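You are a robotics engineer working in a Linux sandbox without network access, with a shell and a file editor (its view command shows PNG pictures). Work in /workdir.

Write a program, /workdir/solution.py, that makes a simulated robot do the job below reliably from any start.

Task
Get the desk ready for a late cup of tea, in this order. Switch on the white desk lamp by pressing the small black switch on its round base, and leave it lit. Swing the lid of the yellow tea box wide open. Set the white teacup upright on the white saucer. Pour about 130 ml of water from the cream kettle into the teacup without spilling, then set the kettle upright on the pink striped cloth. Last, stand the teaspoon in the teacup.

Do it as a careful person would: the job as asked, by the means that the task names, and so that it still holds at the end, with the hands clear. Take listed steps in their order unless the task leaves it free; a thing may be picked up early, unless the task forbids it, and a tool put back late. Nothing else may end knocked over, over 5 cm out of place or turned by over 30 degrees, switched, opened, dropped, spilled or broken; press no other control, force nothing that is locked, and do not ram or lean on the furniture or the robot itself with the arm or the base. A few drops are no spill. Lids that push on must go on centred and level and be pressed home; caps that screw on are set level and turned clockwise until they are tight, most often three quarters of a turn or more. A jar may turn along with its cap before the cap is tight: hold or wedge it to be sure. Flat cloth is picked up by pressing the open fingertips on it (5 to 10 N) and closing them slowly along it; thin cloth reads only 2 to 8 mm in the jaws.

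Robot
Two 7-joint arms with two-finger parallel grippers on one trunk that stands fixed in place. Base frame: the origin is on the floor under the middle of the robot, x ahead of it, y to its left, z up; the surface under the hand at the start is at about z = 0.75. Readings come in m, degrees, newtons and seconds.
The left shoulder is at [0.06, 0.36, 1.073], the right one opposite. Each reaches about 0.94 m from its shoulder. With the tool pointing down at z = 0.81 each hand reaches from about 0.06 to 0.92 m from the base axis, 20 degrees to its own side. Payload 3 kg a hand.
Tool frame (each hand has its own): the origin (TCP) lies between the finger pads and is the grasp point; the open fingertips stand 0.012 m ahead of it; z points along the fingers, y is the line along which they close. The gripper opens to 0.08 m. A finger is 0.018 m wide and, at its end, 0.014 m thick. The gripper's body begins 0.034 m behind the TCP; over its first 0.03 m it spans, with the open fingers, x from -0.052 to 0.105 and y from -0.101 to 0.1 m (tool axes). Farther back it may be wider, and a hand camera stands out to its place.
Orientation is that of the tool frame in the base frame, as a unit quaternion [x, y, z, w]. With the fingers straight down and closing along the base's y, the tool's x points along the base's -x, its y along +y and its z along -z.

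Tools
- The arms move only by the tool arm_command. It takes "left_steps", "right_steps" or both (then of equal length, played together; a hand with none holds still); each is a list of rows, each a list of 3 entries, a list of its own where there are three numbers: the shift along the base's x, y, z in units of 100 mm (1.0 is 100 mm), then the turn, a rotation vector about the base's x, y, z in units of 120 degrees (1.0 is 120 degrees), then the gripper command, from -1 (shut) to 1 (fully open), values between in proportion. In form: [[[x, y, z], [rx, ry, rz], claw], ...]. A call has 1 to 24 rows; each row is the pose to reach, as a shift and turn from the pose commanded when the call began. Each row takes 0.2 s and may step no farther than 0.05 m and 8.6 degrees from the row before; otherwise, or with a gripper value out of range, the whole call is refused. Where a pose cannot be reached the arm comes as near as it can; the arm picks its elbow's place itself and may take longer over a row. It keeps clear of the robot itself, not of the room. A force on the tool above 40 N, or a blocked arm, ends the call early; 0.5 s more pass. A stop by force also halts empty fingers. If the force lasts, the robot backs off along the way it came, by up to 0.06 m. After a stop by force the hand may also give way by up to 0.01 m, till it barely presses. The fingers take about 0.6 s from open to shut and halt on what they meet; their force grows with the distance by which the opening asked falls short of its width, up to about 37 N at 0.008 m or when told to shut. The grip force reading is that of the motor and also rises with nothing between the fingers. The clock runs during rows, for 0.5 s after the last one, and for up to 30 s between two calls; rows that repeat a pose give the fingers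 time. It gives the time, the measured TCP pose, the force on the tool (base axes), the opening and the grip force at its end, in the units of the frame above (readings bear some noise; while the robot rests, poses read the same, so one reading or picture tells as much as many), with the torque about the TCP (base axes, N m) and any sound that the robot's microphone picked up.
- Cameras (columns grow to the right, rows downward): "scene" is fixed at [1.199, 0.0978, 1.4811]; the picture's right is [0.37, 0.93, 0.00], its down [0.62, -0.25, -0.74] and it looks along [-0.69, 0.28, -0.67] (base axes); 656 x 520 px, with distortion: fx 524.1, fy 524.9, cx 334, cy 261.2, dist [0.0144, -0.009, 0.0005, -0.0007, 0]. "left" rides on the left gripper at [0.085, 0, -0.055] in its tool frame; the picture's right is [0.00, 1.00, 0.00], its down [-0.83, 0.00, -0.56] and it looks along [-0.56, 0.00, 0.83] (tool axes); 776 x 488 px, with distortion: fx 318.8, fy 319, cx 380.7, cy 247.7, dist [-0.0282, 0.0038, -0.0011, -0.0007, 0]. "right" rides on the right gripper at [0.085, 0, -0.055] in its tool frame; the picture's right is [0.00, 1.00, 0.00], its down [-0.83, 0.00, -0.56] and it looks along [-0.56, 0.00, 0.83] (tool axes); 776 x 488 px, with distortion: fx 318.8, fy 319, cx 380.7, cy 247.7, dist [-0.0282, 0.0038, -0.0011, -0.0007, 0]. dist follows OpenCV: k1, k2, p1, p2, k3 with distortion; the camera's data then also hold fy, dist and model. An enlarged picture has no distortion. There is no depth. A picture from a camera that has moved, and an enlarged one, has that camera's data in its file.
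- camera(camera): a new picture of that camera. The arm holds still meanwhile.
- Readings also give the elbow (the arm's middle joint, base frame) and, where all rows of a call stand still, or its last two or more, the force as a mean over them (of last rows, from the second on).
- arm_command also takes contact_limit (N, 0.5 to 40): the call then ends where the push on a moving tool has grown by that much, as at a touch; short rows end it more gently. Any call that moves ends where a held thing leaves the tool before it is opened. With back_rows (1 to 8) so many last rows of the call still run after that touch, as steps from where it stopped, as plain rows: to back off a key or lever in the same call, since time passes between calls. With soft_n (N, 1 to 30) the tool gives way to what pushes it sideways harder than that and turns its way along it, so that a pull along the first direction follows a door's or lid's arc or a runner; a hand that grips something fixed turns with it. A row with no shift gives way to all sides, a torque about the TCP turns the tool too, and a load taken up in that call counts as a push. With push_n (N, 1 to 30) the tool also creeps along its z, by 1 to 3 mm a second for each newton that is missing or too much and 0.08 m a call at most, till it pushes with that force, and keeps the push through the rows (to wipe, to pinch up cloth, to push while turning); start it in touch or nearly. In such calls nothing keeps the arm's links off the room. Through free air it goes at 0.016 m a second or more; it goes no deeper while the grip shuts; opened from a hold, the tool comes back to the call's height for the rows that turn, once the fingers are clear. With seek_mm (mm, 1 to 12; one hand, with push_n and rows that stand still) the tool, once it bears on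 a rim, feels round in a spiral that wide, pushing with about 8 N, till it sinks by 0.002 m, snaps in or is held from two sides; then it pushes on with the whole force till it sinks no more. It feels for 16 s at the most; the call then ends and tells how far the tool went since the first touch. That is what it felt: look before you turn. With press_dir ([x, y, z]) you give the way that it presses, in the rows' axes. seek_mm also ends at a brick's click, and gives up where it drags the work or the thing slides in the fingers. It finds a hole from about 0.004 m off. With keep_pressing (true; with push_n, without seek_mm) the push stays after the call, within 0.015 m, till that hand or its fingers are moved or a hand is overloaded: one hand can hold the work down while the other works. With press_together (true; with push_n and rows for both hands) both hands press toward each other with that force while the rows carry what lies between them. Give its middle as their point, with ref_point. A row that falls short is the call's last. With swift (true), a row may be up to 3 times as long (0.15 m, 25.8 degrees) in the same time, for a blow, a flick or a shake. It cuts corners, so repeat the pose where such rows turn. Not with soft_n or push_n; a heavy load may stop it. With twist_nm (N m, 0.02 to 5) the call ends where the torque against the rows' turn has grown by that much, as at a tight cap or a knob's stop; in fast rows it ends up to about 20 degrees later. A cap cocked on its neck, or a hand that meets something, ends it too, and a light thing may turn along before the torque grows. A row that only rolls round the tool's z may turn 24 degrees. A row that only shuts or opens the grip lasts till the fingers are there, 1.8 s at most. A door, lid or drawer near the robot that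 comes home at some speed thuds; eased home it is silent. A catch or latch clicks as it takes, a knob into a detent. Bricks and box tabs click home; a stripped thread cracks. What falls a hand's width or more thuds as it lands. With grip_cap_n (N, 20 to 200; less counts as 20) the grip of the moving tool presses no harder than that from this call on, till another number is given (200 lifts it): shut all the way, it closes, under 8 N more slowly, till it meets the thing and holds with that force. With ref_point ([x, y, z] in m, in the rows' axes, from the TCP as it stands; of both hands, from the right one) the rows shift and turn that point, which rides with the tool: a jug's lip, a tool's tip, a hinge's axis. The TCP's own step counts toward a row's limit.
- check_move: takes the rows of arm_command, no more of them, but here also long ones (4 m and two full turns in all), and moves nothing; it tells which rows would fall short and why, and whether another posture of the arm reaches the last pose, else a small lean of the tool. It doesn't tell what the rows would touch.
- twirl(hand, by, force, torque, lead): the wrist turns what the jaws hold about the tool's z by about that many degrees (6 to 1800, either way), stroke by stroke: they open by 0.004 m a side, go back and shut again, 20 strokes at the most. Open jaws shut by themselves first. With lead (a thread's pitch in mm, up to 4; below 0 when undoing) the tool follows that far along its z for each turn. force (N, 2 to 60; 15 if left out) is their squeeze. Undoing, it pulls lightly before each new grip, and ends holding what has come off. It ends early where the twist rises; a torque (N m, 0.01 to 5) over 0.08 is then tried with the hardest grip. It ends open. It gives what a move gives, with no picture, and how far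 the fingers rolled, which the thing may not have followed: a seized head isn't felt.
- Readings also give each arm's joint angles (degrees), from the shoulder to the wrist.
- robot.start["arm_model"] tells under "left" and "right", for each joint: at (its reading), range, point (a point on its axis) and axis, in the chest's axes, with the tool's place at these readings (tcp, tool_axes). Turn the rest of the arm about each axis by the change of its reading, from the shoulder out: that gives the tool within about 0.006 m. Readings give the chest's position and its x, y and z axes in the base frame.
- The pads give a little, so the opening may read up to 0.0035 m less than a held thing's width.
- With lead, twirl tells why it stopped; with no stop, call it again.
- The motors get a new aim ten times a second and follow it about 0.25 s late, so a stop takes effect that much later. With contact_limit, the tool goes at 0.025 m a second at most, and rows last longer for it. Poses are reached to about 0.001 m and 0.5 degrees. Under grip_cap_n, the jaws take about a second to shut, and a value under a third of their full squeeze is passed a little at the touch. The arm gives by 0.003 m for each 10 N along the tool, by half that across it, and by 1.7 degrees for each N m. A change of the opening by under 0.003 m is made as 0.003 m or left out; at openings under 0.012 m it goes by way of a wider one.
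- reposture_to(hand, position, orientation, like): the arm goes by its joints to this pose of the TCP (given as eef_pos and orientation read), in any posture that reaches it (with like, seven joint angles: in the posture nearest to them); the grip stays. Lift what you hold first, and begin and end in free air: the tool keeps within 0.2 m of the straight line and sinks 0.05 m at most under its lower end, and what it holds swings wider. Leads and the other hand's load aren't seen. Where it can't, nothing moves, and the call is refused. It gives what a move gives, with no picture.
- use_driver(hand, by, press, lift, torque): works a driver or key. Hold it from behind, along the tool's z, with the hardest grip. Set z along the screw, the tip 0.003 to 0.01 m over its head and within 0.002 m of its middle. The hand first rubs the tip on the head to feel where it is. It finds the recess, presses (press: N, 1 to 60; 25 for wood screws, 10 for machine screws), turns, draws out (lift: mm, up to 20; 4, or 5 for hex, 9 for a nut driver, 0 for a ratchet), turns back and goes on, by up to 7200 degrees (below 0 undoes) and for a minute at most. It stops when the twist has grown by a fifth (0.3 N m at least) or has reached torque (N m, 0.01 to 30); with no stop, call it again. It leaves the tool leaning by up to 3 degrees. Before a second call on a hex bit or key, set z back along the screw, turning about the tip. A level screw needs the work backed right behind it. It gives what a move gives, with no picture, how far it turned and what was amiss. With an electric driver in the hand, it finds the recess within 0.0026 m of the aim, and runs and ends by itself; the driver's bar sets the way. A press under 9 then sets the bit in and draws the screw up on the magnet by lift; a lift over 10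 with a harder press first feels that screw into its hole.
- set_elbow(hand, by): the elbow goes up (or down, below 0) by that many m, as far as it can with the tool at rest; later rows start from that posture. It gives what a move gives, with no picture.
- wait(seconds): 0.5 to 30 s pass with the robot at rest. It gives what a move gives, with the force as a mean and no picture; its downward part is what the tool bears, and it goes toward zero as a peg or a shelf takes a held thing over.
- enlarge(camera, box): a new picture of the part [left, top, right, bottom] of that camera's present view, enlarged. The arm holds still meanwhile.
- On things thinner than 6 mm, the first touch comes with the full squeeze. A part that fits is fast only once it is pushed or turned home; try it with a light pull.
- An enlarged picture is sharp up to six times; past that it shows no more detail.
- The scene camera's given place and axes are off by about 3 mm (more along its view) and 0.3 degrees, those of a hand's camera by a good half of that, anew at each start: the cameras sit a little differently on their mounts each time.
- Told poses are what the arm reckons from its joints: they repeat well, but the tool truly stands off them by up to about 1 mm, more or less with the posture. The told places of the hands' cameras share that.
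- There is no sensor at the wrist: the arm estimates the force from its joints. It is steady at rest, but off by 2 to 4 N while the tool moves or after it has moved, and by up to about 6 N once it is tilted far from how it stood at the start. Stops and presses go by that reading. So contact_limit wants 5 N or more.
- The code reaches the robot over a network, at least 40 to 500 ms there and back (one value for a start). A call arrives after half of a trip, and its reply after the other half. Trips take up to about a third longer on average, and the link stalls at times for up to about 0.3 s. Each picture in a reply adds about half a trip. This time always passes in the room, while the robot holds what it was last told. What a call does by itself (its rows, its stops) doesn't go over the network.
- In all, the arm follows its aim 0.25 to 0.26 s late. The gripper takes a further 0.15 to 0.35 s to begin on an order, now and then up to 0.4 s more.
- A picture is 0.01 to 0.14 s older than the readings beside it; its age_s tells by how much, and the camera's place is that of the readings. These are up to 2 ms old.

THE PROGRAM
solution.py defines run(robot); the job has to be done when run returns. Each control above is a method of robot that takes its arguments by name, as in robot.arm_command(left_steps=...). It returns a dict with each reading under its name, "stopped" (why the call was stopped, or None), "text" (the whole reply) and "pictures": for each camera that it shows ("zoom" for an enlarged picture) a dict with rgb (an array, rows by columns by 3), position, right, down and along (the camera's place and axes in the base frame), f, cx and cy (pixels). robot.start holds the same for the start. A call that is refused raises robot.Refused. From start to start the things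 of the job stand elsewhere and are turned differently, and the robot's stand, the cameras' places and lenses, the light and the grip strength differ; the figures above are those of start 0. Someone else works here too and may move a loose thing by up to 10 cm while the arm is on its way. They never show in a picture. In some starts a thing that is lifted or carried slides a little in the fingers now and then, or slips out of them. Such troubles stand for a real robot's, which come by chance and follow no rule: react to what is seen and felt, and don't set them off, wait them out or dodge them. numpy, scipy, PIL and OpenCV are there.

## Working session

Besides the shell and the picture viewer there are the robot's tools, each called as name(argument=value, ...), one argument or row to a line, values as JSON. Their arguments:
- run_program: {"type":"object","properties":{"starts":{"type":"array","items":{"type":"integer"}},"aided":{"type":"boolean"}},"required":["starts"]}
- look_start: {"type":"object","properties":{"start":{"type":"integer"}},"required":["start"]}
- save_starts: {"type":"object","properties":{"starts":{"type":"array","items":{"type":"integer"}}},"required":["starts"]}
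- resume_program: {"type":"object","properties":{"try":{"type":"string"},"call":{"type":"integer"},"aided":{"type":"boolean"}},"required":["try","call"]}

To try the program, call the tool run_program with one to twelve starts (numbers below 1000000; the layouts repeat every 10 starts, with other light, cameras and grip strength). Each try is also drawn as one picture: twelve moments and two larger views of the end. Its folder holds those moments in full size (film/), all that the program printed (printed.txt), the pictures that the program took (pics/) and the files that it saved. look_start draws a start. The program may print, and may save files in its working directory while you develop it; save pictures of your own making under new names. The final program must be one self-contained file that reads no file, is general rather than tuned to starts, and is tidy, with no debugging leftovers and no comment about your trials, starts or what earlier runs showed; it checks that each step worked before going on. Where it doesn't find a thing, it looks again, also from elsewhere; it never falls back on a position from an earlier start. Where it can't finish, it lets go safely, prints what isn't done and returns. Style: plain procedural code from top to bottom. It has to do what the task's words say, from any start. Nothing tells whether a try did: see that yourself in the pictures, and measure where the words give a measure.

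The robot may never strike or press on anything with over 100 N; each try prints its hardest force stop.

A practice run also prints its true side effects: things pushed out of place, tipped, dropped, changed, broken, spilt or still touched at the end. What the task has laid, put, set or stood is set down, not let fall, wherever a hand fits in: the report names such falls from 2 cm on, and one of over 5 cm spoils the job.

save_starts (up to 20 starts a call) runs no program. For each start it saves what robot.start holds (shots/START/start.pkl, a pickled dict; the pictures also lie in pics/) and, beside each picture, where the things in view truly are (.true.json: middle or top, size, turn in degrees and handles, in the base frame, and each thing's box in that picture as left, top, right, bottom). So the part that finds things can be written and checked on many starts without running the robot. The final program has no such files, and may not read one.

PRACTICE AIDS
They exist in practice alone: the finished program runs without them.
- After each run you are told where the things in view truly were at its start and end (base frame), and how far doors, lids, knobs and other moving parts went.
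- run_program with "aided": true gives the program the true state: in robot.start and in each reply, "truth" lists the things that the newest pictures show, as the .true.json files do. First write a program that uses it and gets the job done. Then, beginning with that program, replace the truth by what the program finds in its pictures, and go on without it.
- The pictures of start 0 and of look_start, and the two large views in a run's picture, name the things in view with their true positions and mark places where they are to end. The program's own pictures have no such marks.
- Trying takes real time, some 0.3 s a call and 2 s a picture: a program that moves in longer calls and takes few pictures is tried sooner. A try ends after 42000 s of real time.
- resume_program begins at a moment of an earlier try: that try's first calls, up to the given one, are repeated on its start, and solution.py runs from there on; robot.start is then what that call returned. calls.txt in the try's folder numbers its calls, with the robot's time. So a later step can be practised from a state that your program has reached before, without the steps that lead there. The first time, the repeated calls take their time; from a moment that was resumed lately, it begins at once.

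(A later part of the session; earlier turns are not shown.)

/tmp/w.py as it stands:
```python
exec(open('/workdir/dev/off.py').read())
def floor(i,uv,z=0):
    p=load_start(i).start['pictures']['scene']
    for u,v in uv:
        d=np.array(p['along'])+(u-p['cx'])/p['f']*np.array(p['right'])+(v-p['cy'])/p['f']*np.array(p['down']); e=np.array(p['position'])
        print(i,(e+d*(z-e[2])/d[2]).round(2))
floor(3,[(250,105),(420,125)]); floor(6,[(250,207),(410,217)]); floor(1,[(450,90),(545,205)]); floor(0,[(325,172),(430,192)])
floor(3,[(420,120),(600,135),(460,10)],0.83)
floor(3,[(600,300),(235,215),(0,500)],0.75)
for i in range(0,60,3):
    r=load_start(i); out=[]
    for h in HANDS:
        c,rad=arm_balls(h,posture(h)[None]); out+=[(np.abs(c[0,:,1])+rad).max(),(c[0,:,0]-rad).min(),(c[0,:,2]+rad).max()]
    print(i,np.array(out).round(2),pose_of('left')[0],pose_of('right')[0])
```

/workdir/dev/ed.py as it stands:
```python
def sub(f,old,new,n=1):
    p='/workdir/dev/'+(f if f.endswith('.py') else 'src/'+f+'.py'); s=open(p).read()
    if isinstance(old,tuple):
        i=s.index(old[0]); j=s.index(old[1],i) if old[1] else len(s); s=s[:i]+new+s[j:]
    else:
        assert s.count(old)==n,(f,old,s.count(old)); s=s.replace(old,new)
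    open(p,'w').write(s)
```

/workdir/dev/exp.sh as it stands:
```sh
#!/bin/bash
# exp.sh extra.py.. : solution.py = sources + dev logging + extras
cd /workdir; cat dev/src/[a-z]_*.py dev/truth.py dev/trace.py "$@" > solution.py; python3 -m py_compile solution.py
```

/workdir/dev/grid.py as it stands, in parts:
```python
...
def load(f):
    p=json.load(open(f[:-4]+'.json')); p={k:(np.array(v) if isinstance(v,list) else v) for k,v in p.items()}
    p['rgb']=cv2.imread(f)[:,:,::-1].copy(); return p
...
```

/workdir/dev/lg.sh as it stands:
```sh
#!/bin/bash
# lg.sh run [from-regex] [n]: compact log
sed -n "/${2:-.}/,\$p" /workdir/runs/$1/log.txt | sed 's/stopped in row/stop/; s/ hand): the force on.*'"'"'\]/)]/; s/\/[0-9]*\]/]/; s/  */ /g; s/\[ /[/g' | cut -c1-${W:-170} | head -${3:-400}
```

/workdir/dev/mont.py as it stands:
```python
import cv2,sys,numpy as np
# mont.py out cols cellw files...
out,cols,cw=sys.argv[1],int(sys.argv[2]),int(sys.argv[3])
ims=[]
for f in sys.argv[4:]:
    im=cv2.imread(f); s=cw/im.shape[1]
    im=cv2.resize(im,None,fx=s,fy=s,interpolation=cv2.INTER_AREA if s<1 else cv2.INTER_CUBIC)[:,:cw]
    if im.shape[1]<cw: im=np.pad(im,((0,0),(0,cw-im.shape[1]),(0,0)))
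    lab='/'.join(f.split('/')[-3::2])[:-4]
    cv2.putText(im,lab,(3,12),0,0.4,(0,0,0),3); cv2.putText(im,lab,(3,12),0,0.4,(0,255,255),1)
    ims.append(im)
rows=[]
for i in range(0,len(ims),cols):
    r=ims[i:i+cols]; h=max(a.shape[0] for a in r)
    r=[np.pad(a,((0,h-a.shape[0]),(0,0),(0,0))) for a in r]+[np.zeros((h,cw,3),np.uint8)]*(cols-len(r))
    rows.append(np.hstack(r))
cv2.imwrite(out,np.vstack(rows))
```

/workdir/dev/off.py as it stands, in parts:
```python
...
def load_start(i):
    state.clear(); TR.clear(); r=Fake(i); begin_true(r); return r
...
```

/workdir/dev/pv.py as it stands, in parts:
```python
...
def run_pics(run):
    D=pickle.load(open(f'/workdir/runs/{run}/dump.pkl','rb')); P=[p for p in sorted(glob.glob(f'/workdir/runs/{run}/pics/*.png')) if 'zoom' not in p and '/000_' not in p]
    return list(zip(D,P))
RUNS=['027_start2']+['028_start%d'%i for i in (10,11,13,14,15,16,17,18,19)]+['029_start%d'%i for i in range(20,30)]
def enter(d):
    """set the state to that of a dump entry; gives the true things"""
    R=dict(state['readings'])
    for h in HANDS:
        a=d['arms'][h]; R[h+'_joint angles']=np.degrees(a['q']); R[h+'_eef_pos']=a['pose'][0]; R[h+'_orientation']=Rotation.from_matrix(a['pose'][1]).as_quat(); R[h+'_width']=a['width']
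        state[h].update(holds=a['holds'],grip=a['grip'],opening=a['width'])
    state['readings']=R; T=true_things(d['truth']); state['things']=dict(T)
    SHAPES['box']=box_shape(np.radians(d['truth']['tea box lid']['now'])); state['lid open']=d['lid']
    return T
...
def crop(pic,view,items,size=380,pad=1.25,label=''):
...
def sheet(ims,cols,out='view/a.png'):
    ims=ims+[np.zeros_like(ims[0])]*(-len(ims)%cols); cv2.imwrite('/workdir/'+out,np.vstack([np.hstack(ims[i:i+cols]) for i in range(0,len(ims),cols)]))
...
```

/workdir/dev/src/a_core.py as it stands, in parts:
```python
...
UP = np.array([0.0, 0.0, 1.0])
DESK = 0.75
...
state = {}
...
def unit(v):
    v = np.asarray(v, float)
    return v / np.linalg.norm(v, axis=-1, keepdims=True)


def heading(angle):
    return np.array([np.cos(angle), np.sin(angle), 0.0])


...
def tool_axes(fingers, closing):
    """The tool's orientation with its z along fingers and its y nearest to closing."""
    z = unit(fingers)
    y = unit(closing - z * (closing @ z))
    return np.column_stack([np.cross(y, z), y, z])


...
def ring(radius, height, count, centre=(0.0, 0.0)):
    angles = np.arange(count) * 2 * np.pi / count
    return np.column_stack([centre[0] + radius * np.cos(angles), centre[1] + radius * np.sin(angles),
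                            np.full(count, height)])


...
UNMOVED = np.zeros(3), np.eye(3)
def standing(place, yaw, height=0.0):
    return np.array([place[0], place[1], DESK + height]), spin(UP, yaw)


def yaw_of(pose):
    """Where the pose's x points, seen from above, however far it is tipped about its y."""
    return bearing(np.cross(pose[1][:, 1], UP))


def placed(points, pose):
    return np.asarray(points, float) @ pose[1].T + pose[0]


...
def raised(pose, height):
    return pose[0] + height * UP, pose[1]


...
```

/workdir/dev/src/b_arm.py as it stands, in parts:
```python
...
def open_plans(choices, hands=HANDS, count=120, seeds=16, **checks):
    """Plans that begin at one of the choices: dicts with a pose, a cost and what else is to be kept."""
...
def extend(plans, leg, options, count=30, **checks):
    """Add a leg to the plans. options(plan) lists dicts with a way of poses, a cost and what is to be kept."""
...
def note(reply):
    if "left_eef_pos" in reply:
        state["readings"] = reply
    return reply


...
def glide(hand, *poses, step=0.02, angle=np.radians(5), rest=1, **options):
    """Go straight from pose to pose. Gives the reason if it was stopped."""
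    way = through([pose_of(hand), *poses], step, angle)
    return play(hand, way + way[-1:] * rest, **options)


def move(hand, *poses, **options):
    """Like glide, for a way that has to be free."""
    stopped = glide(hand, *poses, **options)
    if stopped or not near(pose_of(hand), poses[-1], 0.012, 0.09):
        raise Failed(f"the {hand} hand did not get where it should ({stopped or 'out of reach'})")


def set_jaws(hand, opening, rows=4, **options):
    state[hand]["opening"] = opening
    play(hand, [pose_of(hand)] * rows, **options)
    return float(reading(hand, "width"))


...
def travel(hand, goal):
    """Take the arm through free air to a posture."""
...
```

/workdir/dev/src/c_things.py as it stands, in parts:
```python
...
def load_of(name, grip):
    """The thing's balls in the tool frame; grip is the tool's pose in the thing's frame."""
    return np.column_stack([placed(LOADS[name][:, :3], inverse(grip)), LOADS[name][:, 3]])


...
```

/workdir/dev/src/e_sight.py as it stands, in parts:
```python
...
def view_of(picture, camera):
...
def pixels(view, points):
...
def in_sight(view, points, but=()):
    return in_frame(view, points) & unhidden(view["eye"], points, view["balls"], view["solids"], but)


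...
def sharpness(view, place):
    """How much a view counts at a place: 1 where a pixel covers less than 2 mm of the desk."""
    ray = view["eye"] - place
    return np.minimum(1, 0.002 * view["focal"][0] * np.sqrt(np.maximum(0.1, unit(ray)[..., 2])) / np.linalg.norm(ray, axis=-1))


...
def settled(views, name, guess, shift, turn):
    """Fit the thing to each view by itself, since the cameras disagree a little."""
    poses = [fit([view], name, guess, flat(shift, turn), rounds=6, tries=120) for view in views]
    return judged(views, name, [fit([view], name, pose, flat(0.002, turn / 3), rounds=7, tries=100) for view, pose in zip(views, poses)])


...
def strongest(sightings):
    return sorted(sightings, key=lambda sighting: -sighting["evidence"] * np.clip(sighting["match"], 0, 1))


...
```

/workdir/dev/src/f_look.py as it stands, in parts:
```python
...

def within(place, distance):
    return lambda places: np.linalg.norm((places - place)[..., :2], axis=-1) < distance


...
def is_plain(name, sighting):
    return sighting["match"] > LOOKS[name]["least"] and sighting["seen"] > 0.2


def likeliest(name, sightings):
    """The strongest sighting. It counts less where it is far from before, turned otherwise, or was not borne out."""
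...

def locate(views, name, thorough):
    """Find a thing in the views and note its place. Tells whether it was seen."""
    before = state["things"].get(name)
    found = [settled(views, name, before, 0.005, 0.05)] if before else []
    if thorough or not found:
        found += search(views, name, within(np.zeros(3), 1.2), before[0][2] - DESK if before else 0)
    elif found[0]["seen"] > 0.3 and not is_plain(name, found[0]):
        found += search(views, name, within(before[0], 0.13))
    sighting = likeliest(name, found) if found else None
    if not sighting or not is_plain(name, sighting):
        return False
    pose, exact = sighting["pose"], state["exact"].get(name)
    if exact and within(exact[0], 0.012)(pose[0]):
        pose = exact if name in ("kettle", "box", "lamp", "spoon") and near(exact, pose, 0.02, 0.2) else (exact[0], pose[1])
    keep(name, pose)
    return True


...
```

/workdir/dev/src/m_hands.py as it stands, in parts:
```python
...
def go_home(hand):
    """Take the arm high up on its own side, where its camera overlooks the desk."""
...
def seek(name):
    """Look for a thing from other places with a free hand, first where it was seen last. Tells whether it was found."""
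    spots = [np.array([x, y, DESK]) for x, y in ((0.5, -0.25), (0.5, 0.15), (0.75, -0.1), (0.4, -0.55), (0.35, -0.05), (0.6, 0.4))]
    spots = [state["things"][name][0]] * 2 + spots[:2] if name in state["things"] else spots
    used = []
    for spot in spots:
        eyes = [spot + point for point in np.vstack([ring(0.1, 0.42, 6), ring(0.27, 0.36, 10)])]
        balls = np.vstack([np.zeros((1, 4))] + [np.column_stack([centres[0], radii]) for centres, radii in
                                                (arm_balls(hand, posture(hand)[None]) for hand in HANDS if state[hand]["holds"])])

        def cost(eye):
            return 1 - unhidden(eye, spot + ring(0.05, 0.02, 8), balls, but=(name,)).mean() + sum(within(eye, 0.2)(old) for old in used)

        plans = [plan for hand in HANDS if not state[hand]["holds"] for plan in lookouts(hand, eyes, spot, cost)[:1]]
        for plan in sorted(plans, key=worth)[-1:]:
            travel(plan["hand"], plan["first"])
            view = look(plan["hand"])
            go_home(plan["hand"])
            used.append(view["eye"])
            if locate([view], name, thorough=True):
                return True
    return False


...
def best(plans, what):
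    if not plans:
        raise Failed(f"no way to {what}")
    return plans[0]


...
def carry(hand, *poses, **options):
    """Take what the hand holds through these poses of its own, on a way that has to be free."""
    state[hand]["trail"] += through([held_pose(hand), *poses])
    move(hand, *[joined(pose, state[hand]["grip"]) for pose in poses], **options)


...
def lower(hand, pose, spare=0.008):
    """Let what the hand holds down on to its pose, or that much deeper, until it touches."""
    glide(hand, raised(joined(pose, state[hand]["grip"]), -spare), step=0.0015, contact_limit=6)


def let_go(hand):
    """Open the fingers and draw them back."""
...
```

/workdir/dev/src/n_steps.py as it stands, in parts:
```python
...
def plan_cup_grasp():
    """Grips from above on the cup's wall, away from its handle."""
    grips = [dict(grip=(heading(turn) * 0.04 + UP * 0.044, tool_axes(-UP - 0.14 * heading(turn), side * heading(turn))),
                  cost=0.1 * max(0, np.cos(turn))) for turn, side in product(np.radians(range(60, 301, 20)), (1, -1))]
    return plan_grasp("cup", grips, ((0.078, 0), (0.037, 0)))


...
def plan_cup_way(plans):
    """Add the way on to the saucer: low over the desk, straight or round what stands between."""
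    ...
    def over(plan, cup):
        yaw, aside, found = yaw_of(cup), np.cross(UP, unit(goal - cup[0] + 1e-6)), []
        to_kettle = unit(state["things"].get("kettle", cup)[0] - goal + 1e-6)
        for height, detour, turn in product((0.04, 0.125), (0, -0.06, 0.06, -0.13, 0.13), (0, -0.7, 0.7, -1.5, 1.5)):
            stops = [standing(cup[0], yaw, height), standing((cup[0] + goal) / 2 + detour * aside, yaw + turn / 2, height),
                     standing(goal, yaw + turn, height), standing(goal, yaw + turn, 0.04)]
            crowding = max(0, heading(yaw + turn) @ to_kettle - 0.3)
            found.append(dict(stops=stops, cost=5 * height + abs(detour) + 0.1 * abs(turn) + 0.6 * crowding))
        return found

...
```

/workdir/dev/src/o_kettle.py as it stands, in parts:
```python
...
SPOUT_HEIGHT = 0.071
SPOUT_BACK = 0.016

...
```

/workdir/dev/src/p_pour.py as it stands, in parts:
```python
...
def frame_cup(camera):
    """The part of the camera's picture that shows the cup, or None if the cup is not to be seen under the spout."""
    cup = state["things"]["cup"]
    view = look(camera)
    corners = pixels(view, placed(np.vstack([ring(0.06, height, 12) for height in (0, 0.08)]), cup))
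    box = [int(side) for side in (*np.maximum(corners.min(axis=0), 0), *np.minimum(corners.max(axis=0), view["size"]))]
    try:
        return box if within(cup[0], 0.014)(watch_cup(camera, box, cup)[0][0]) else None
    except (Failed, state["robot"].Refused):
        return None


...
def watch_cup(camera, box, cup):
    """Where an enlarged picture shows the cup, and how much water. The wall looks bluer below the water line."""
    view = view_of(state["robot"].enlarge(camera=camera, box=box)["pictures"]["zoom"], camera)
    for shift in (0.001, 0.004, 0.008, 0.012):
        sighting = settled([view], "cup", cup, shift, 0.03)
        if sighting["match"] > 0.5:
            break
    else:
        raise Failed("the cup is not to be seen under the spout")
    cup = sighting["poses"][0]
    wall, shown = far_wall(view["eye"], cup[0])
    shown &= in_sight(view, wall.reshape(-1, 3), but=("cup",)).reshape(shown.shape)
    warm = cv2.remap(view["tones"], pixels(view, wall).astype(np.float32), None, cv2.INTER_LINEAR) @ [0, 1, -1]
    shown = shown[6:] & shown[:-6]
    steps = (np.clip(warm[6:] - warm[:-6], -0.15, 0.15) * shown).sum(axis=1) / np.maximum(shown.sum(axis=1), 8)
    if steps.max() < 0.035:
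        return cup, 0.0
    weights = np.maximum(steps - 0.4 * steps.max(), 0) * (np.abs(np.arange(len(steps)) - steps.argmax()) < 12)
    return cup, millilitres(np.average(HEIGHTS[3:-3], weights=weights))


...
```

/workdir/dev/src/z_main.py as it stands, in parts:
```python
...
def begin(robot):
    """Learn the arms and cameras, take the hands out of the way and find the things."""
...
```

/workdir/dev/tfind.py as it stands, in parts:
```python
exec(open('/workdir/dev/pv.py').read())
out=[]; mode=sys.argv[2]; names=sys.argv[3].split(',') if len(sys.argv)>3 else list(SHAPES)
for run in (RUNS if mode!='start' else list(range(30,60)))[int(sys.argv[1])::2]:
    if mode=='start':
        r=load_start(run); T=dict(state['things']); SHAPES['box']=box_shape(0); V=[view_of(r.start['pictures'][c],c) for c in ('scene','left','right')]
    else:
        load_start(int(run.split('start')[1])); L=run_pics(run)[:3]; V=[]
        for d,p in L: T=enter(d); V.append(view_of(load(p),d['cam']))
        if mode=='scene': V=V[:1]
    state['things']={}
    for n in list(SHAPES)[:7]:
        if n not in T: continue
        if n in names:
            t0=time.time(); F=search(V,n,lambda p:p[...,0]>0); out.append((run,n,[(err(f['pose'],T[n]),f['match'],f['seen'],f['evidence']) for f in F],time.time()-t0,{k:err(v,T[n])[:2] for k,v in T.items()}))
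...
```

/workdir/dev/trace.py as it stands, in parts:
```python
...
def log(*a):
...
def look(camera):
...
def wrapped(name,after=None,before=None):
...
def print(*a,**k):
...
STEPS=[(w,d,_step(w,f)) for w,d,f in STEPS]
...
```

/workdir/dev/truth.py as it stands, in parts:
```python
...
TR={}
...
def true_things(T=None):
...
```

```bash
cd /workdir; cat > /tmp/t.py <<'E'
import pickle,glob,numpy as np
for i in range(40,50):
    D=pickle.load(open(f'runs/032_start{i}/dump.pkl','rb')); T=D[-1]['truth']
    print(i,{k:v['centre'] for k,v in T.items() if 'scale' in k or k=='saucer'})
E
python3 /tmp/t.py; python3 dev/mont.py view/a.png 3 640 runs/032_start4[458]/film/11*.png; for i in 44 45 48; do grep -E "POUR 0|STAND THE|close kettle" runs/032_start$i/log.txt | tail -3 | cut -c1-60; done
```

```text
40 {'saucer': [0.608, 0.269, 0.76], 'scale power key': [0.808, 0.095, 0.766], 'desk scale': [0.902, 0.096, 0.759], 'scale tare key': [0.875, 0.006, 0.766]}
41 {'saucer': [0.57, -0.34, 0.76], 'scale power key': [0.588, -0.604, 0.766], 'desk scale': [0.656, -0.67, 0.759], 'scale tare key': [0.573, -0.715, 0.766]}
42 {'saucer': [0.57, -0.29, 0.76], 'scale power key': [0.588, -0.554, 0.766], 'desk scale': [0.655, -0.62, 0.759], 'scale tare key': [0.572, -0.665, 0.766]}
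43 {'saucer': [0.62, -0.34, 0.76], 'scale power key': [0.638, -0.604, 0.766], 'desk scale': [0.706, -0.67, 0.759], 'scale tare key': [0.623, -0.715, 0.766]}
44 {'saucer': [0.57, -0.29, 0.76], 'scale power key': [0.588, -0.554, 0.766], 'scale tare key': [0.573, -0.665, 0.766], 'desk scale': [0.656, -0.62, 0.759]}
45 {'saucer': [0.608, 0.269, 0.76], 'scale power key': [0.808, 0.095, 0.766], 'scale tare key': [0.875, 0.006, 0.766], 'desk scale': [0.902, 0.096, 0.759]}
46 {'saucer': [0.57, -0.29, 0.76], 'scale power key': [0.588, -0.554, 0.766], 'scale tare key': [0.572, -0.665, 0.766], 'desk scale': [0.655, -0.62, 0.759]}
47 {'saucer': [0.593, -0.262, 0.76], 'scale power key': [0.588, -0.554, 0.766], 'scale tare key': [0.573, -0.665, 0.766], 'desk scale': [0.656, -0.62, 0.759]}
48 {'saucer': [0.57, -0.24, 0.76], 'scale power key': [0.588, -0.504, 0.766], 'scale tare key': [0.572, -0.615, 0.766], 'desk scale': [0.655, -0.57, 0.759]}
49 {'saucer': [0.57, -0.29, 0.76], 'scale power key': [0.588, -0.554, 0.766], 'scale tare key': [0.573, -0.665, 0.766], 'desk scale': [0.656, -0.62, 0.759]}
[286/2737]   POUR 0:0.0/0 0:0.0/0 4:49.8/0 5:53.2/0 7:56.0/0
[330/3024]   close kettle  [-1 -4  0] m 0.86 s 0.71
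[336/3034] STAND THE SPOON IN THE CUP
[260/2295]   POUR 0:0.0/0 0:0.0/0 4:49.6/0 6:52.9/0 8:56.6/0
[302/2572]   close kettle  [3 4 1] m 0.76 s 0.82
[308/2585] STAND THE SPOON IN THE CUP
[299/2563]   POUR 0:0.0/0 0:0.0/0 7:49.7/0 9:52.9/0 11:56.8/
[341/2814]   close kettle  [ 0 -4  0] m 0.98 s 0.80
[346/2828] STAND THE SPOON IN THE CUP
```

View /workdir/view/a.png

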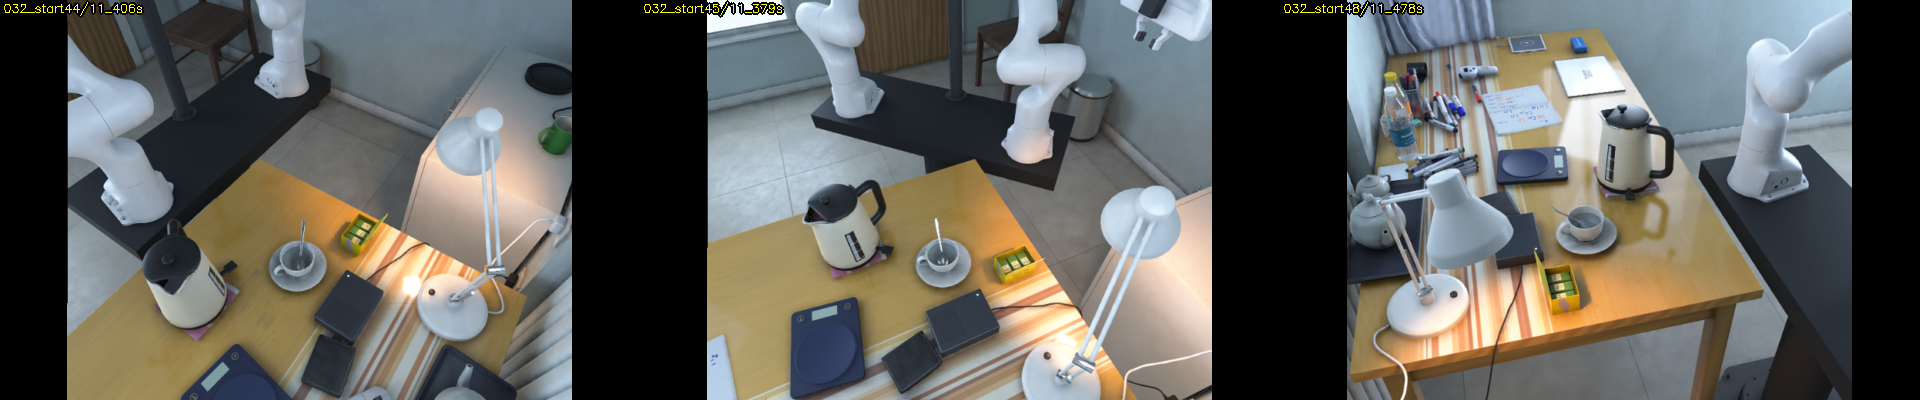

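```bash
cd /workdir; for i in 41 43 44 45; do echo "== $i"; W=150 bash dev/lg.sh 032_start$i . 200 | grep -v -E "locate box|POUR 0|HOLD|close (lamp|box|saucer|kettle|cup|spoon) \[-?[0-4] -?[0-4] -?[0-5]\]|variant|SWITCH ON|OPEN THE" ; done | cut -c1-150
```

```text
== 41
[16] plan get at the lamp right ease 0.83 cost 0.44
[48] switch_on_lamp ['heard: click', 'stop 12 (right)] F [1.1 2. 3.4] off [1. 1. 21.]
[57] plan get at the box left ease 1.00 cost 0.17
[90] lid 108 112.6
[97] SET THE CUP ON THE SAUCER
[97] plan get at the cup right ease 1.00 cost 0.29
[121] grasped cup w 0.0036
[123] plan carry the cup to the saucer right ease 1.00 cost 0.22
[148] lower ['stop 8 (right)] F [-0.9 -0.9 0.9] off [0. -0. 8.]
[153] close cup [2 -2 -6] m 1.08 s 0.94
[160] POUR THE WATER
[160] plan get at the kettle left ease 1.00 cost 0.15
[192] grasped kettle w 0.0238
[208] plan get at the kettle right ease 0.94 cost 0.69 clear 0.044
[233] grasped kettle w 0.0226
[240] plan bring the kettle to the cup right ease 0.89 cost 0.55 clear 0.014
[255] watcher scene dist 0.92 el 48 cup [2 -2 0] scene shift [[4, 1], [4, -1], [5, -1], [6, -1], [6, 2]]
[308] plan bring the kettle to the cloth right ease 0.88 cost 0.32
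[336] lower ['stop 12 (right)] F [-2.5 -1.5 -11.3] off [-0. -0. 9.]
[355] STAND THE SPOON IN THE CUP
[355] plan get at the spoon right ease 0.65 cost 0.85 nudge -20
[383] grasp ['stop 22 (right)] F [-0.7 -1.2 -0.4] off [-0. 0. 5.]
[386] grasped spoon w 0.0017
[388] plan bring the spoon to the cup right ease 0.80 cost 0.25
[416] spoon stands True 44
[422] locate spoon True [-50 58 -19] m 0.53 s 0.94
[422] PRINT The desk is ready; the cup holds about 128 ml.
[422] FINAL ml 129
== 43
[19] locate lamp True [8 7 -2] m 0.75 s 0.66
[19] locate lamp thorough True [8 7 -2] m 0.75 s 0.66
[19] plan get at the lamp right ease 0.61 cost 0.55
[50] switch_on_lamp ['heard: click', 'stop 15 (right)] F [-2.2 -0.8 1.3] off [3. -1. 20.]
[59] plan get at the box left ease 1.00 cost 0.17
[88] lid 120 113.0
[94] SET THE CUP ON THE SAUCER
[94] plan get at the cup right ease 0.84 cost 0.62
[120] grasped cup w 0.0048
[121] plan carry the cup to the saucer right ease 0.78 cost 0.45
[146] lower ['stop 9 (right)] F [-0.7 1.1 -0.1] off [0. -0. 8.]
[159] POUR THE WATER
[159] plan get at the kettle right ease 0.80 cost 0.55 clear 0.014
[186] grasped kettle w 0.0228
[192] plan bring the kettle to the cup right ease 1.00 cost 0.43 clear 0.014
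[213] watcher scene dist 1.06 el 43 cup [3 0 4] scene shift [[-8, -10], [-5, -11], [0, -7], [-3, -5]]
[249] calib end 158.25133640500866
[253] plan bring the kettle to the cloth right ease 1.00 cost 0.07
[272] load kettle [-1 -6 -5 -1] w 0.0227
[280] lower ['stop 15 (right)] F [0.1 0.6 -8.1] off [1. -1. 6.]
[297] STAND THE SPOON IN THE CUP
[297] plan get at the spoon right ease 0.32 cost 0.46 nudge 0
[338] grasp ['stop 24 (right)] F [-1.5 1.1 0.5] off [0. -0. 4.]
[340] grasped spoon w 0.0066
[354] lower ['stop 8 (right)] F [-1.8 -0.4 -1.2] off [-0. -0. 5.]
[365] plan get at the spoon right ease 0.78 cost 0.56 nudge 0
[383] grasp ['stop 24 (right)] F [-0.2 0.9 0.2] off [1. -2. 4.]
[386] grasped spoon w 0.0069
[388] plan bring the spoon to the cup right ease 0.78 cost 0.26
[416] spoon stands True 43
[422] PRINT The desk is ready; the cup holds about 158 ml.
[422] FINAL ml 167
== 44
[0] locate cup True [0 2 -94] m 1.00 s 1.51
[18] plan get at the lamp right ease 0.91 cost 0.56
[50] switch_on_lamp ['heard: click', 'stop 15 (right)] F [0.1 1.1 2.3] off [2. 1. 19.]
[58] plan get at the box left ease 1.00 cost 0.17
[90] lid 108 112.3
[97] SET THE CUP ON THE SAUCER
[97] plan get at the cup right ease 1.00 cost 0.53
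[120] grasped cup w 0.0048
[122] plan carry the cup to the saucer right ease 1.00 cost 0.49
[144] lower ['stop 7 (right)] F [0. 1.4 2. ] off [0. -0. 10.]
[148] close cup [-1 -1 -6] m 1.18 s 1.00
[154] POUR THE WATER
[154] plan get at the kettle left ease 1.00 cost 0.09
[185] grasped kettle w 0.0237
[200] plan get at the kettle right ease 0.90 cost 0.58 clear 0.014
[220] grasped kettle w 0.0228
[227] plan bring the kettle to the cup right ease 1.00 cost 0.28 clear 0.014
[242] watcher scene dist 1.04 el 61 cup [-1 -1 -1] scene shift [[-2, -3], [-3, -5], [1, -8], [-1, -7]]
[268] load kettle SLIPPED [0 -2 -2 1] w 0.0229
[290] plan bring the kettle to the cloth right ease 0.97 cost 0.06
[310] locate cloth True [-1 -15 0] m 1.25 s 0.24
[318] lower ['stop 12 (right)] F [-0.5 2.1 -8.1] off [0. -0. 10.]
[336] STAND THE SPOON IN THE CUP
[336] plan get at the spoon right ease 0.99 cost 1.28 nudge -36
[364] grasp ['stop 24 (right)] F [-1.8 1.5 2.7] off [-1. -0. 4.]
[366] grasped spoon w 0.0018
[368] plan bring the spoon to the cup right ease 0.80 cost 0.29
[393] spoon stands True 44
[401] PRINT The desk is ready; the cup holds about 125 ml.
[401] FINAL ml 137
== 45
[21] plan get at the lamp left ease 0.83 cost 0.42
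[54] switch_on_lamp ['heard: click', 'stop 13 (left)] F [-0.7 1.2 4.4] off [2. -1. 19.]
[62] plan get at the box left ease 1.00 cost 0.17
[91] lid 108 112.4
[98] SET THE CUP ON THE SAUCER
[98] plan get at the cup left ease 0.48 cost 0.65
[121] grasped cup w 0.0049
[123] plan carry the cup to the saucer left ease 0.45 cost 0.55
[138] load cup [6 -2 -1 1] w 0.0046
[150] lower ['stop 7 (left)] F [-1.3 0.1 1.9] off [0. -0. 10.]
[155] close cup [0 0 8] m 1.11 s 0.94
[162] POUR THE WATER
[162] plan get at the kettle left ease 0.80 cost 0.83 clear 0.014
[190] grasped kettle w 0.0228
[197] plan bring the kettle to the cup left ease 1.00 cost 0.51 clear 0.014
[222] watcher scene dist 1.02 el 60 cup [0 0 -1] scene shift [[2, 9], [4, 8], [8, 12], [5, 9]]
[264] plan bring the kettle to the cloth left ease 1.00 cost 0.15
[288] lower ['stop 13 (left)] F [-2.5 0.1 -6.3] off [0. -0. 10.]
[308] STAND THE SPOON IN THE CUP
[308] plan get at the spoon left ease 0.87 cost 0.46 nudge 0
[336] grasp ['stop 24 (left)] F [-0.5 2.6 4.3] off [0. -0. 4.]
[339] grasped spoon w 0.0065
[341] plan bring the spoon to the cup left ease 0.80 cost 0.24
[368] spoon stands True 43
[374] PRINT The desk is ready; the cup holds about 134 ml.
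[374] FINAL ml 143
```

```bash
cd /workdir; for i in 46 48 49; do echo "== $i"; W=150 bash dev/lg.sh 032_start$i . 200 | grep -v -E "locate box|POUR 0|HOLD|close (lamp|box|saucer|kettle|cup|spoon) \[-?[0-4] -?[0-4] -?[0-8]\]|variant|SWITCH ON|OPEN THE|plan (carry|bring|get at the (box|lamp|cup))|lower|grasp|click|lid 1" ; done | cut -c1-150; echo == 42; W=150 bash dev/lg.sh 032_start42 "POUR THE" 200 | grep -v -E "locate box|HOLD|close .* \[-?[0-4] -?[0-4] -?[0-8]\]|lower|grasp"
```

```text
== 46
[100] SET THE CUP ON THE SAUCER
[160] POUR THE WATER
[160] plan get at the kettle right ease 0.80 cost 0.83 clear 0.044
[227] watcher left dist 0.30 el 40 cup [0 -3 1] scene shift [[-1, -9], [0, -12], [2, -15], [2, -11]]
[272] calib end 130.42533211845836
[318] STAND THE SPOON IN THE CUP
[318] plan get at the spoon right ease 0.81 cost 0.50 nudge 0
[380] spoon stands True 43
[389] PRINT The desk is ready; the cup holds about 130 ml.
[389] FINAL ml 136
== 48
[35] locate spoon thorough False [0. 0. 0.] m 0.39 s 1.00
[41] locate spoon thorough False [0. 0. 0.] m 0.32 s 1.00
[51] locate spoon thorough True [98 416 -79] m 0.68 s 1.00
[51] SEEK spoon True
[81] locate spoon False [98 416 -79] m 0.02 s 1.41
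[118] locate spoon False [98 416 -79] m 0.02 s 1.36
[118] SET THE CUP ON THE SAUCER
[150] locate spoon False [98 416 -79] m 0.01 s 1.70
[183] locate spoon False [98 416 -79] m 0.00 s 1.41
[183] POUR THE WATER
[183] plan get at the kettle right ease 1.00 cost 0.66 clear 0.014
[227] locate cloth True [2 -11 0] m 0.55 s 0.51
[227] locate spoon False [98 416 -79] m 0.04 s 1.26
[249] locate spoon False [98 416 -79] m 0.01 s 1.26
[249] watcher scene dist 1.35 el 43 cup [3 -1 -4] scene shift [[0, -6], [0, -4]]
[302] locate spoon False [98 416 -79] m 0.00 s 1.01
[318] locate cloth True [3 -11 0] m 0.61 s 0.61
[318] locate spoon False [98 416 -79] m 0.00 s 1.01
[346] locate cloth False [3 -12 0] m 0.43 s 0.45
[346] locate spoon False [98 416 -79] m 0.00 s 1.44
[346] STAND THE SPOON IN THE CUP
[346] locate spoon thorough False [98 416 -79] m 0.33 s 0.97
[365] locate spoon thorough False [98 416 -79] m 0.36 s 1.00
[377] locate spoon thorough True [97 59 -79] m 0.84 s 0.99
[377] SEEK spoon True
[377] plan get at the spoon right ease 1.00 cost 0.34 nudge 0
[396] locate cloth False [3 -12 0] m 0.42 s 0.45
[396] locate spoon thorough False [-1 -1 0] m 0.31 s 0.96
[411] SEEK spoon True
[411] plan get at the spoon right ease 1.00 cost 0.44 nudge 0
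[436] locate cloth False [3 -12 0] m 0.00 s 0.22
[452] locate cloth False [3 -12 0] m 0.17 s 0.25
[464] spoon stands True 44
[470] locate cloth False [3 -12 0] m 0.35 s 0.46
[470] PRINT The desk is ready; the cup holds about 125 ml.
[470] FINAL ml 137
== 49
[65] SEEK box True
[99] SET THE CUP ON THE SAUCER
[99] locate cup thorough True [-1 -4 31] m 1.00 s 1.20
[115] close cup [0 -1 31] m 1.26 s 1.00
[118] close cup [1 0 31] m 1.03 s 0.86
[124] load cup [7 -1 0 0] w 0.0038
[131] load cup [7 -1 -1 0] w 0.0038
[134] load cup [7 -1 0 0] w 0.0038
[137] load cup [7 -1 0 0] w 0.0038
[150] close cup [1 -2 26] m 1.07 s 0.93
[157] locate cup True [1 -2 27] m 0.72 s 1.24
[157] POUR THE WATER
[157] locate cup thorough True [1 -2 31] m 0.74 s 1.24
[157] plan get at the kettle right ease 0.80 cost 0.71 clear 0.044
[194] locate cup True [1 -2 32] m 0.62 s 0.78
[194] locate cloth True [1 -10 0] m 0.62 s 0.37
[194] locate cup thorough True [1 -2 32] m 0.63 s 0.78
[210] locate cup True [1 -2 32] m 0.67 s 0.78
[210] watcher scene dist 1.06 el 41 cup [1 -2 32] scene shift [[6, 1], [7, 4], [4, 5]]
[259] calib end 150.85692043964417
[262] locate cup True [1 -2 31] m 0.64 s 0.78
[270] locate cup True [1 -2 31] m 0.64 s 0.78
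[270] locate cloth True [1 -10 0] m 0.62 s 0.37
[295] locate cup True [1 -2 31] m 0.69 s 1.22
[295] locate cloth False [2 -12 0] m 0.13 s 0.45
[295] STAND THE SPOON IN THE CUP
[295] locate cup thorough True [1 -2 154] m 0.74 s 1.24
[295] plan get at the spoon right ease 0.65 cost 1.30 nudge -36
[317] close spoon [-9 0 -2] m 1.67 s 0.44
[326] locate cup True [1 -2 153] m 0.87 s 1.24
[326] locate cloth False [2 -12 0] m 0.00 s 0.45
[326] locate spoon thorough False [-9 0 -2] m 0.25 s 0.75
[341] SEEK spoon True
[341] plan get at the spoon right ease 0.72 cost 0.66 nudge 0
[388] plan get at the spoon left ease 0.68 cost 0.59 nudge 0
[411] locate cup True [1 -2 152] m 0.87 s 1.09
[411] locate cloth False [2 -12 0] m 0.18 s 0.48
[411] locate cup thorough True [1 -2 111] m 0.89 s 1.10
[427] locate cup True [1 -2 112] m 0.86 s 1.10
[427] locate cloth False [2 -12 0] m 0.40 s 0.61
[438] spoon stands True 43
[446] locate cup True [1 -2 111] m 0.74 s 1.24
[446] locate cloth False [2 -12 0] m 0.12 s 0.44
[446] PRINT The desk is ready; the cup holds about 151 ml.
[446] FINAL ml 157
== 42
[788] POUR THE WATER
[788] plan get at the kettle right ease 0.80 cost 0.71 clear 0.044
[825] plan bring the kettle to the cup right ease 1.00 cost 0.41 clear 0.044
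[845] watcher scene dist 1.02 el 38 cup [0 2 -4] scene shift [[2, 3], [2, 4], [2, 2]]
[899] calib end 147.9643365102593
[902] plan bring the kettle to the cloth right ease 1.00 cost 0.04
[938] STAND THE SPOON IN THE CUP
[938] plan get at the spoon right ease 0.45 cost 0.45 nudge 0
[973] plan bring the spoon to the cup right ease 0.64 cost 0.27
[1002] spoon stands True 43
[1009] PRINT The desk is ready; the cup holds about 148 ml.
[1009] FINAL ml 157
```

```bash
cd /workdir; sed -i "s#^def enter(d):#if os.environ.get('RUNS'): RUNS=[r.split('/')[3] for r in sorted(glob.glob('/workdir/runs/%s_start*/dump.pkl'%os.environ['RUNS'])) if len(pickle.load(open(r,'rb')))>9]\ndef enter(d):#" dev/pv.py; RUNS='03[02]' bash dev/tfind.sh home 2>&1 | cut -c1-230; cat > /tmp/t.py <<'E'
exec(open('/workdir/dev/pv.py').read())
ims=[]
for run,idx in (('032_start48',(0,1,2)),('032_start49',None)):
    load_start(int(run[-2:])); L=run_pics(run)
    if idx is None:
        j=[i for i,(d,p) in enumerate(L) if d['tag']=='look_closely spoon'][0]; idx=range(j,j+5)
    for i in idx:
        d,p=L[i]; T=enter(d); 
        if 'spoon' not in T: T['spoon']=true_things(L[8][0]['truth'])['spoon']
        pic=load(p); v=view_of(pic,d['cam']); s=settled([v],'spoon',T['spoon'],0.005,0.05)
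        ims.append(crop(pic,v,[('spoon',s['poses'][0])] ,pad=2,label='%s %s m%.2f s%.2f'%(run[-2:],d['cam'],s['match'],s['seen'])))
sheet(ims,4)
E
python3 /tmp/t.py
```

```text
kettle 19/19 err [2. 7.] yaw [0. 2.] match [1.05 1.06 1.18] seen 1.10 false [0.09 0.16 0.19] t 2.4
     high false: []
cup 17/19 err [3. 8.] yaw [2. 6.] match [0.96 1.02 1.14] seen 0.82 false [0.24 0.31 0.43] t 2.6
     high false: []
    BAD 030_start39 [ 163. -179.  -38.] [0.18 1.36 0.1 ] true: []
    BAD 032_start49 [-5. -5. 37.] [0.93 1.19 0.18] true: [array([0.92, 1.19, 0.18])]
saucer 19/19 err [2. 8.] yaw [ 90. 180.] match [0.94 1.01 1.1 ] seen 1.16 false [0.28 0.75 0.97] t 1.0
     high false: [('32', 0.97, 0.3, (11, 'kettle')), ('37', 0.78, 0.3, (11, 'kettle')), ('33', 0.74, 0.5, (11, 'kettle')), ('40', 0.72, 0.3, (10, 'kettle'))]
lamp 19/19 err [ 5. 12.] yaw [1. 3.] match [0.82 0.92 1.14] seen 0.66 false [0.55 0.67 0.83] t 5.0
     high false: [('37', 0.65, 1.4, (99, 'lamp')), ('37', 0.64, 1.4, (98, 'lamp')), ('37', 0.63, 1.4, (100, 'lamp')), ('37', 0.64, 1.3, (89, 'lamp')), ('37', 0.64, 1.3, (58, 'lamp')), ('37', 0.63, 1.3, (93, 'lamp')), ('37', 0.62, 
box 19/19 err [3. 7.] yaw [0. 2.] match [0.93 0.96 1.18] seen 0.97 false [0.   0.01 0.16] t 1.6
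     high false: []
cloth 19/19 err [ 3. 10.] yaw [90. 91.] match [0.79 0.96 1.29] seen 0.72 false [0.3  0.38 0.57] t 1.1
     high false: []
spoon 19/19 err [ 4. 11.] yaw [0. 1.] match [0.42 0.51 0.83] seen 1.00 false [0.45 0.63 0.72] t 2.6
     high false: [('37', 0.62, 1.0, (83, 'box')), ('41', 0.64, 0.9, (132, 'lamp')), ('46', 0.72, 1.0, (144, 'lamp'))]
```

View /workdir/view/a.png

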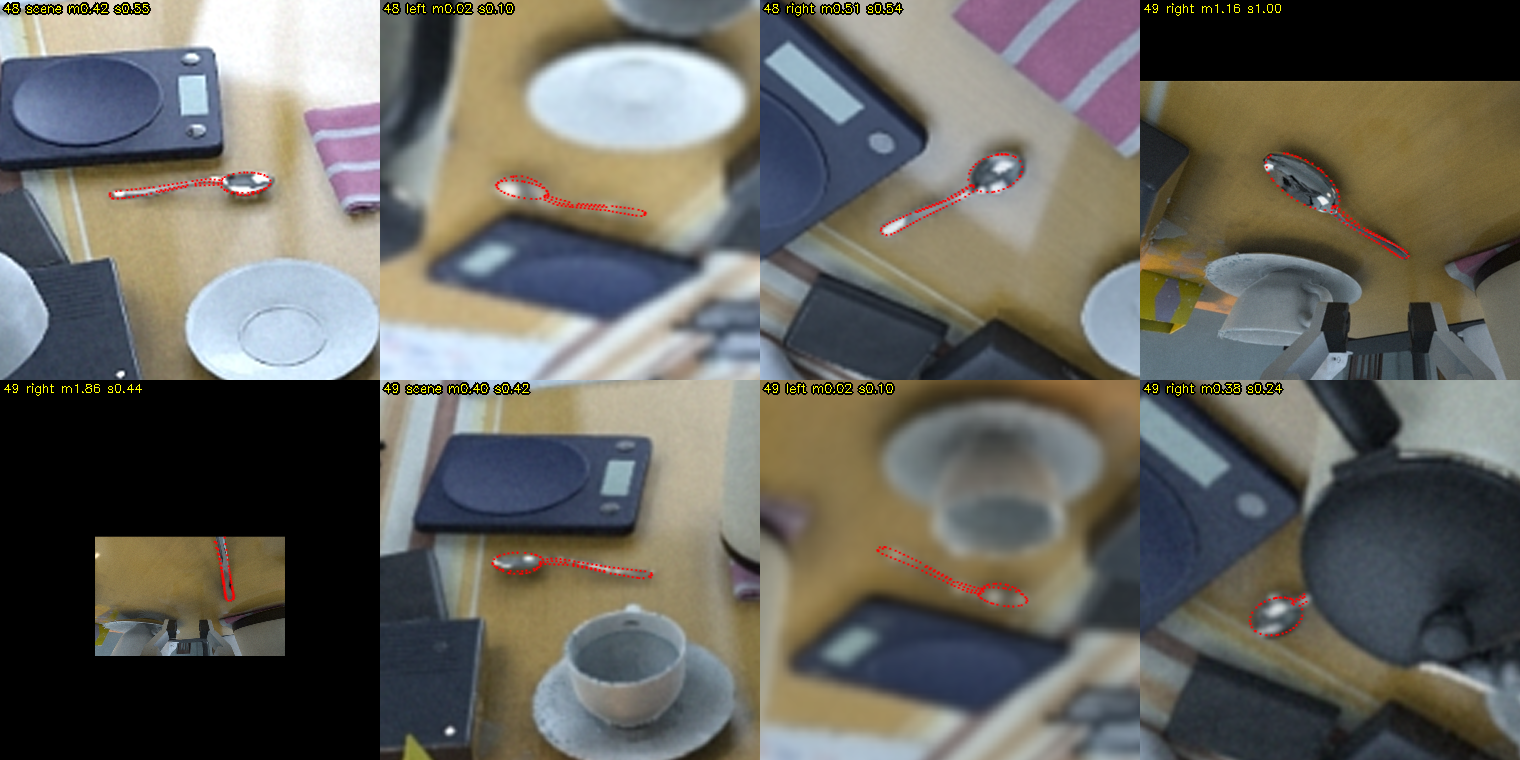

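```bash
cd /workdir
cat > /tmp/e.py <<'E'
exec(open('/workdir/dev/ed.py').read())
sub('f_look','''def within(place, distance):''','''def box_round(view, points):
    corners = pixels(view, points)
    return [int(side) for side in (*np.maximum(corners.min(axis=0), 0), *np.minimum(corners.max(axis=0), view["size"]))]


def enlarged(camera, box):
    return view_of(state["robot"].enlarge(camera=camera, box=box)["pictures"]["zoom"], camera)


def within(place, distance):''')
sub('f_look','''def locate(views, name, thorough):
    """Find a thing in the views and note its place. Tells whether it was seen."""''','''def magnified(views, name, sighting):
    """The sighting of a small thing as it holds up in enlarged pictures."""
    pose = sighting["pose"]
    showing = [view for view in views if in_sight(view, placed(ring(0.04, 0.01, 8), pose), but=(name,)).mean() > 0.4]
    showing.sort(key=lambda view: -sharpness(view, pose[0]))
    closer = [enlarged(view["camera"], box_round(view, placed(ring(0.14, 0, 12), pose))) for view in showing[:2]]
    return settled(closer, name, pose, 0.008, 0.1) if closer else sighting


def locate(views, name, thorough):
    """Find a thing in the cameras' present views and note its place. Tells whether it was seen."""''')
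sub('f_look','''    sighting = likeliest(name, found, state["misses"][name]) if found else None
    if not sighting or not is_plain(name, sighting):''','''    sure = thorough and name == "spoon"
    if sure:
        found = [magnified(views, name, sighting) for sighting in strongest(found)[:4]]
    sighting = likeliest(name, found, state["misses"][name]) if found else None
    if not sighting or not is_plain(name, sighting, 1.25 if sure else 1):''')
sub('m_hands','''            view = look(plan["hand"])
            go_home(plan["hand"])
            used.append(view["eye"])
            if locate([view], name, thorough=True):
                return True''','''            used.append(plan["pose"][0])
            found = locate([look(plan["hand"])], name, thorough=True)
            go_home(plan["hand"])
            if found:
                return True''')
sub('p_pour','''    view = look(camera)
    corners = pixels(view, placed(np.vstack([ring(0.06, height, 12) for height in (0, 0.08)]), cup))
    box = [int(side) for side in (*np.maximum(corners.min(axis=0), 0), *np.minimum(corners.max(axis=0), view["size"]))]
''','''    box = box_round(look(camera), placed(np.vstack([ring(0.06, height, 12) for height in (0, 0.08)]), cup))
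''')
sub('p_pour','view = view_of(state["robot"].enlarge(camera=camera, box=box)["pictures"]["zoom"], camera)','view = enlarged(camera, box)')
sub('o_kettle','SPOUT_BACK = 0.016','SPOUT_BACK = 0.02')
E
python3 /tmp/e.py
cat >> dev/trace.py <<'E'
wrapped('magnified',lambda r,views,name,s: log('   zoom',(1000*(r['pose'][0]-true_things().get(name,UNMOVED)[0])[:2]).round(),'%.2f -> %.2f s %.2f'%(s['match'],r['match'],r['seen'])))
E
cat > dev/weigh.py <<'E'
def read_scale(tag):
    c=(np.array(TR['scale power key']['centre'])+TR['scale tare key']['centre'])/2
    note(state['robot'].wait(seconds=2))
    for cam in ('scene','right'):
        v=look(cam)
        try: state['robot'].enlarge(camera=cam,box=box_round(v,c+ring(0.06,0,8)))
        except Exception as e: log('no zoom',e)
    log('SCALE',tag,len(DUMP))
def weigh_cup(back):
    key=np.array(TR['scale power key']['centre']); mid=(key+TR['scale tare key']['centre'])/2; c=np.array(TR['desk scale']['centre'])
    pan=c+0.022*unit((c-mid)*[1,1,0]); hand='right'
    def power():
        ch=[dict(pose=(key+0.09*UP,a),aim=(key-a@[0,0,0.012],a)) for a in [tool_axes(-UP,heading(t)) for t in np.radians(range(0,360,30))]]
        p=extend(open_plans(ch,hands=(hand,),opening=0),'p',lambda p:[dict(way=[p['aim']])],floor=None,opening=0)[0]
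        set_jaws(hand,0); travel(hand,p['first']); move(hand,raised(p['aim'],0.012)); glide(hand,raised(p['aim'],-0.012),step=0.0015,contact_limit=9); move(hand,raised(p['aim'],0.09)); go_home(hand)
    if not state.get('on'): power(); state['on']=True
    read_scale('bare'); saucer=state['things']['saucer']
    def shift(goal,z):
        state['things']['saucer']=standing(goal,0); state['things']['cup']=true_things()['cup']; lift=state['things']['cup'][0][2]-DESK
        plan=best(plan_cup_way(plan_cup_grasp()),'x'); h=plan['hand']; set_jaws(h,0.03); travel(h,plan['first']); move(h,plan['aim'],step=0.008); set_jaws(h,0)
        g=plan['grip']; state[h].update(holds='cup',grip=g,load=load_of('cup',g),trail=[])
        S=[raised(s,0.025) for s in plan['over stops']]; carry(h,*S,step=0.008,angle=0.04); carry(h,standing(goal,yaw_of(S[-1]),z+0.012),step=0.004); lower(h,standing(goal,yaw_of(S[-1]),z)); let_go(h); go_home(h)
        state['things']['saucer']=saucer; look('scene'); state['things']['cup']=true_things()['cup']
    shift(pan,0.018); read_scale('cup')
    c=true_things()['cup']; box=box_round(look('scene'),placed(np.vstack([ring(0.06,h,12) for h in (0,0.08)]),c)); log('LEVEL on scale',[round(watch_cup('scene',box,c)[1]) for _ in range(2)])
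_run2=run
def run(robot):
    if not WEIGH(robot): return _run2(robot)
    if EMPTY:
        begin(robot); weigh_cup(False); return
    STEPS.pop(); _run2(robot); weigh_cup(False)
E
printf 'EMPTY=True\nWEIGH=lambda r: True\n' > /tmp/w.py; bash dev/exp.sh dev/weigh.py /tmp/w.py
```

```text
(no output)
```

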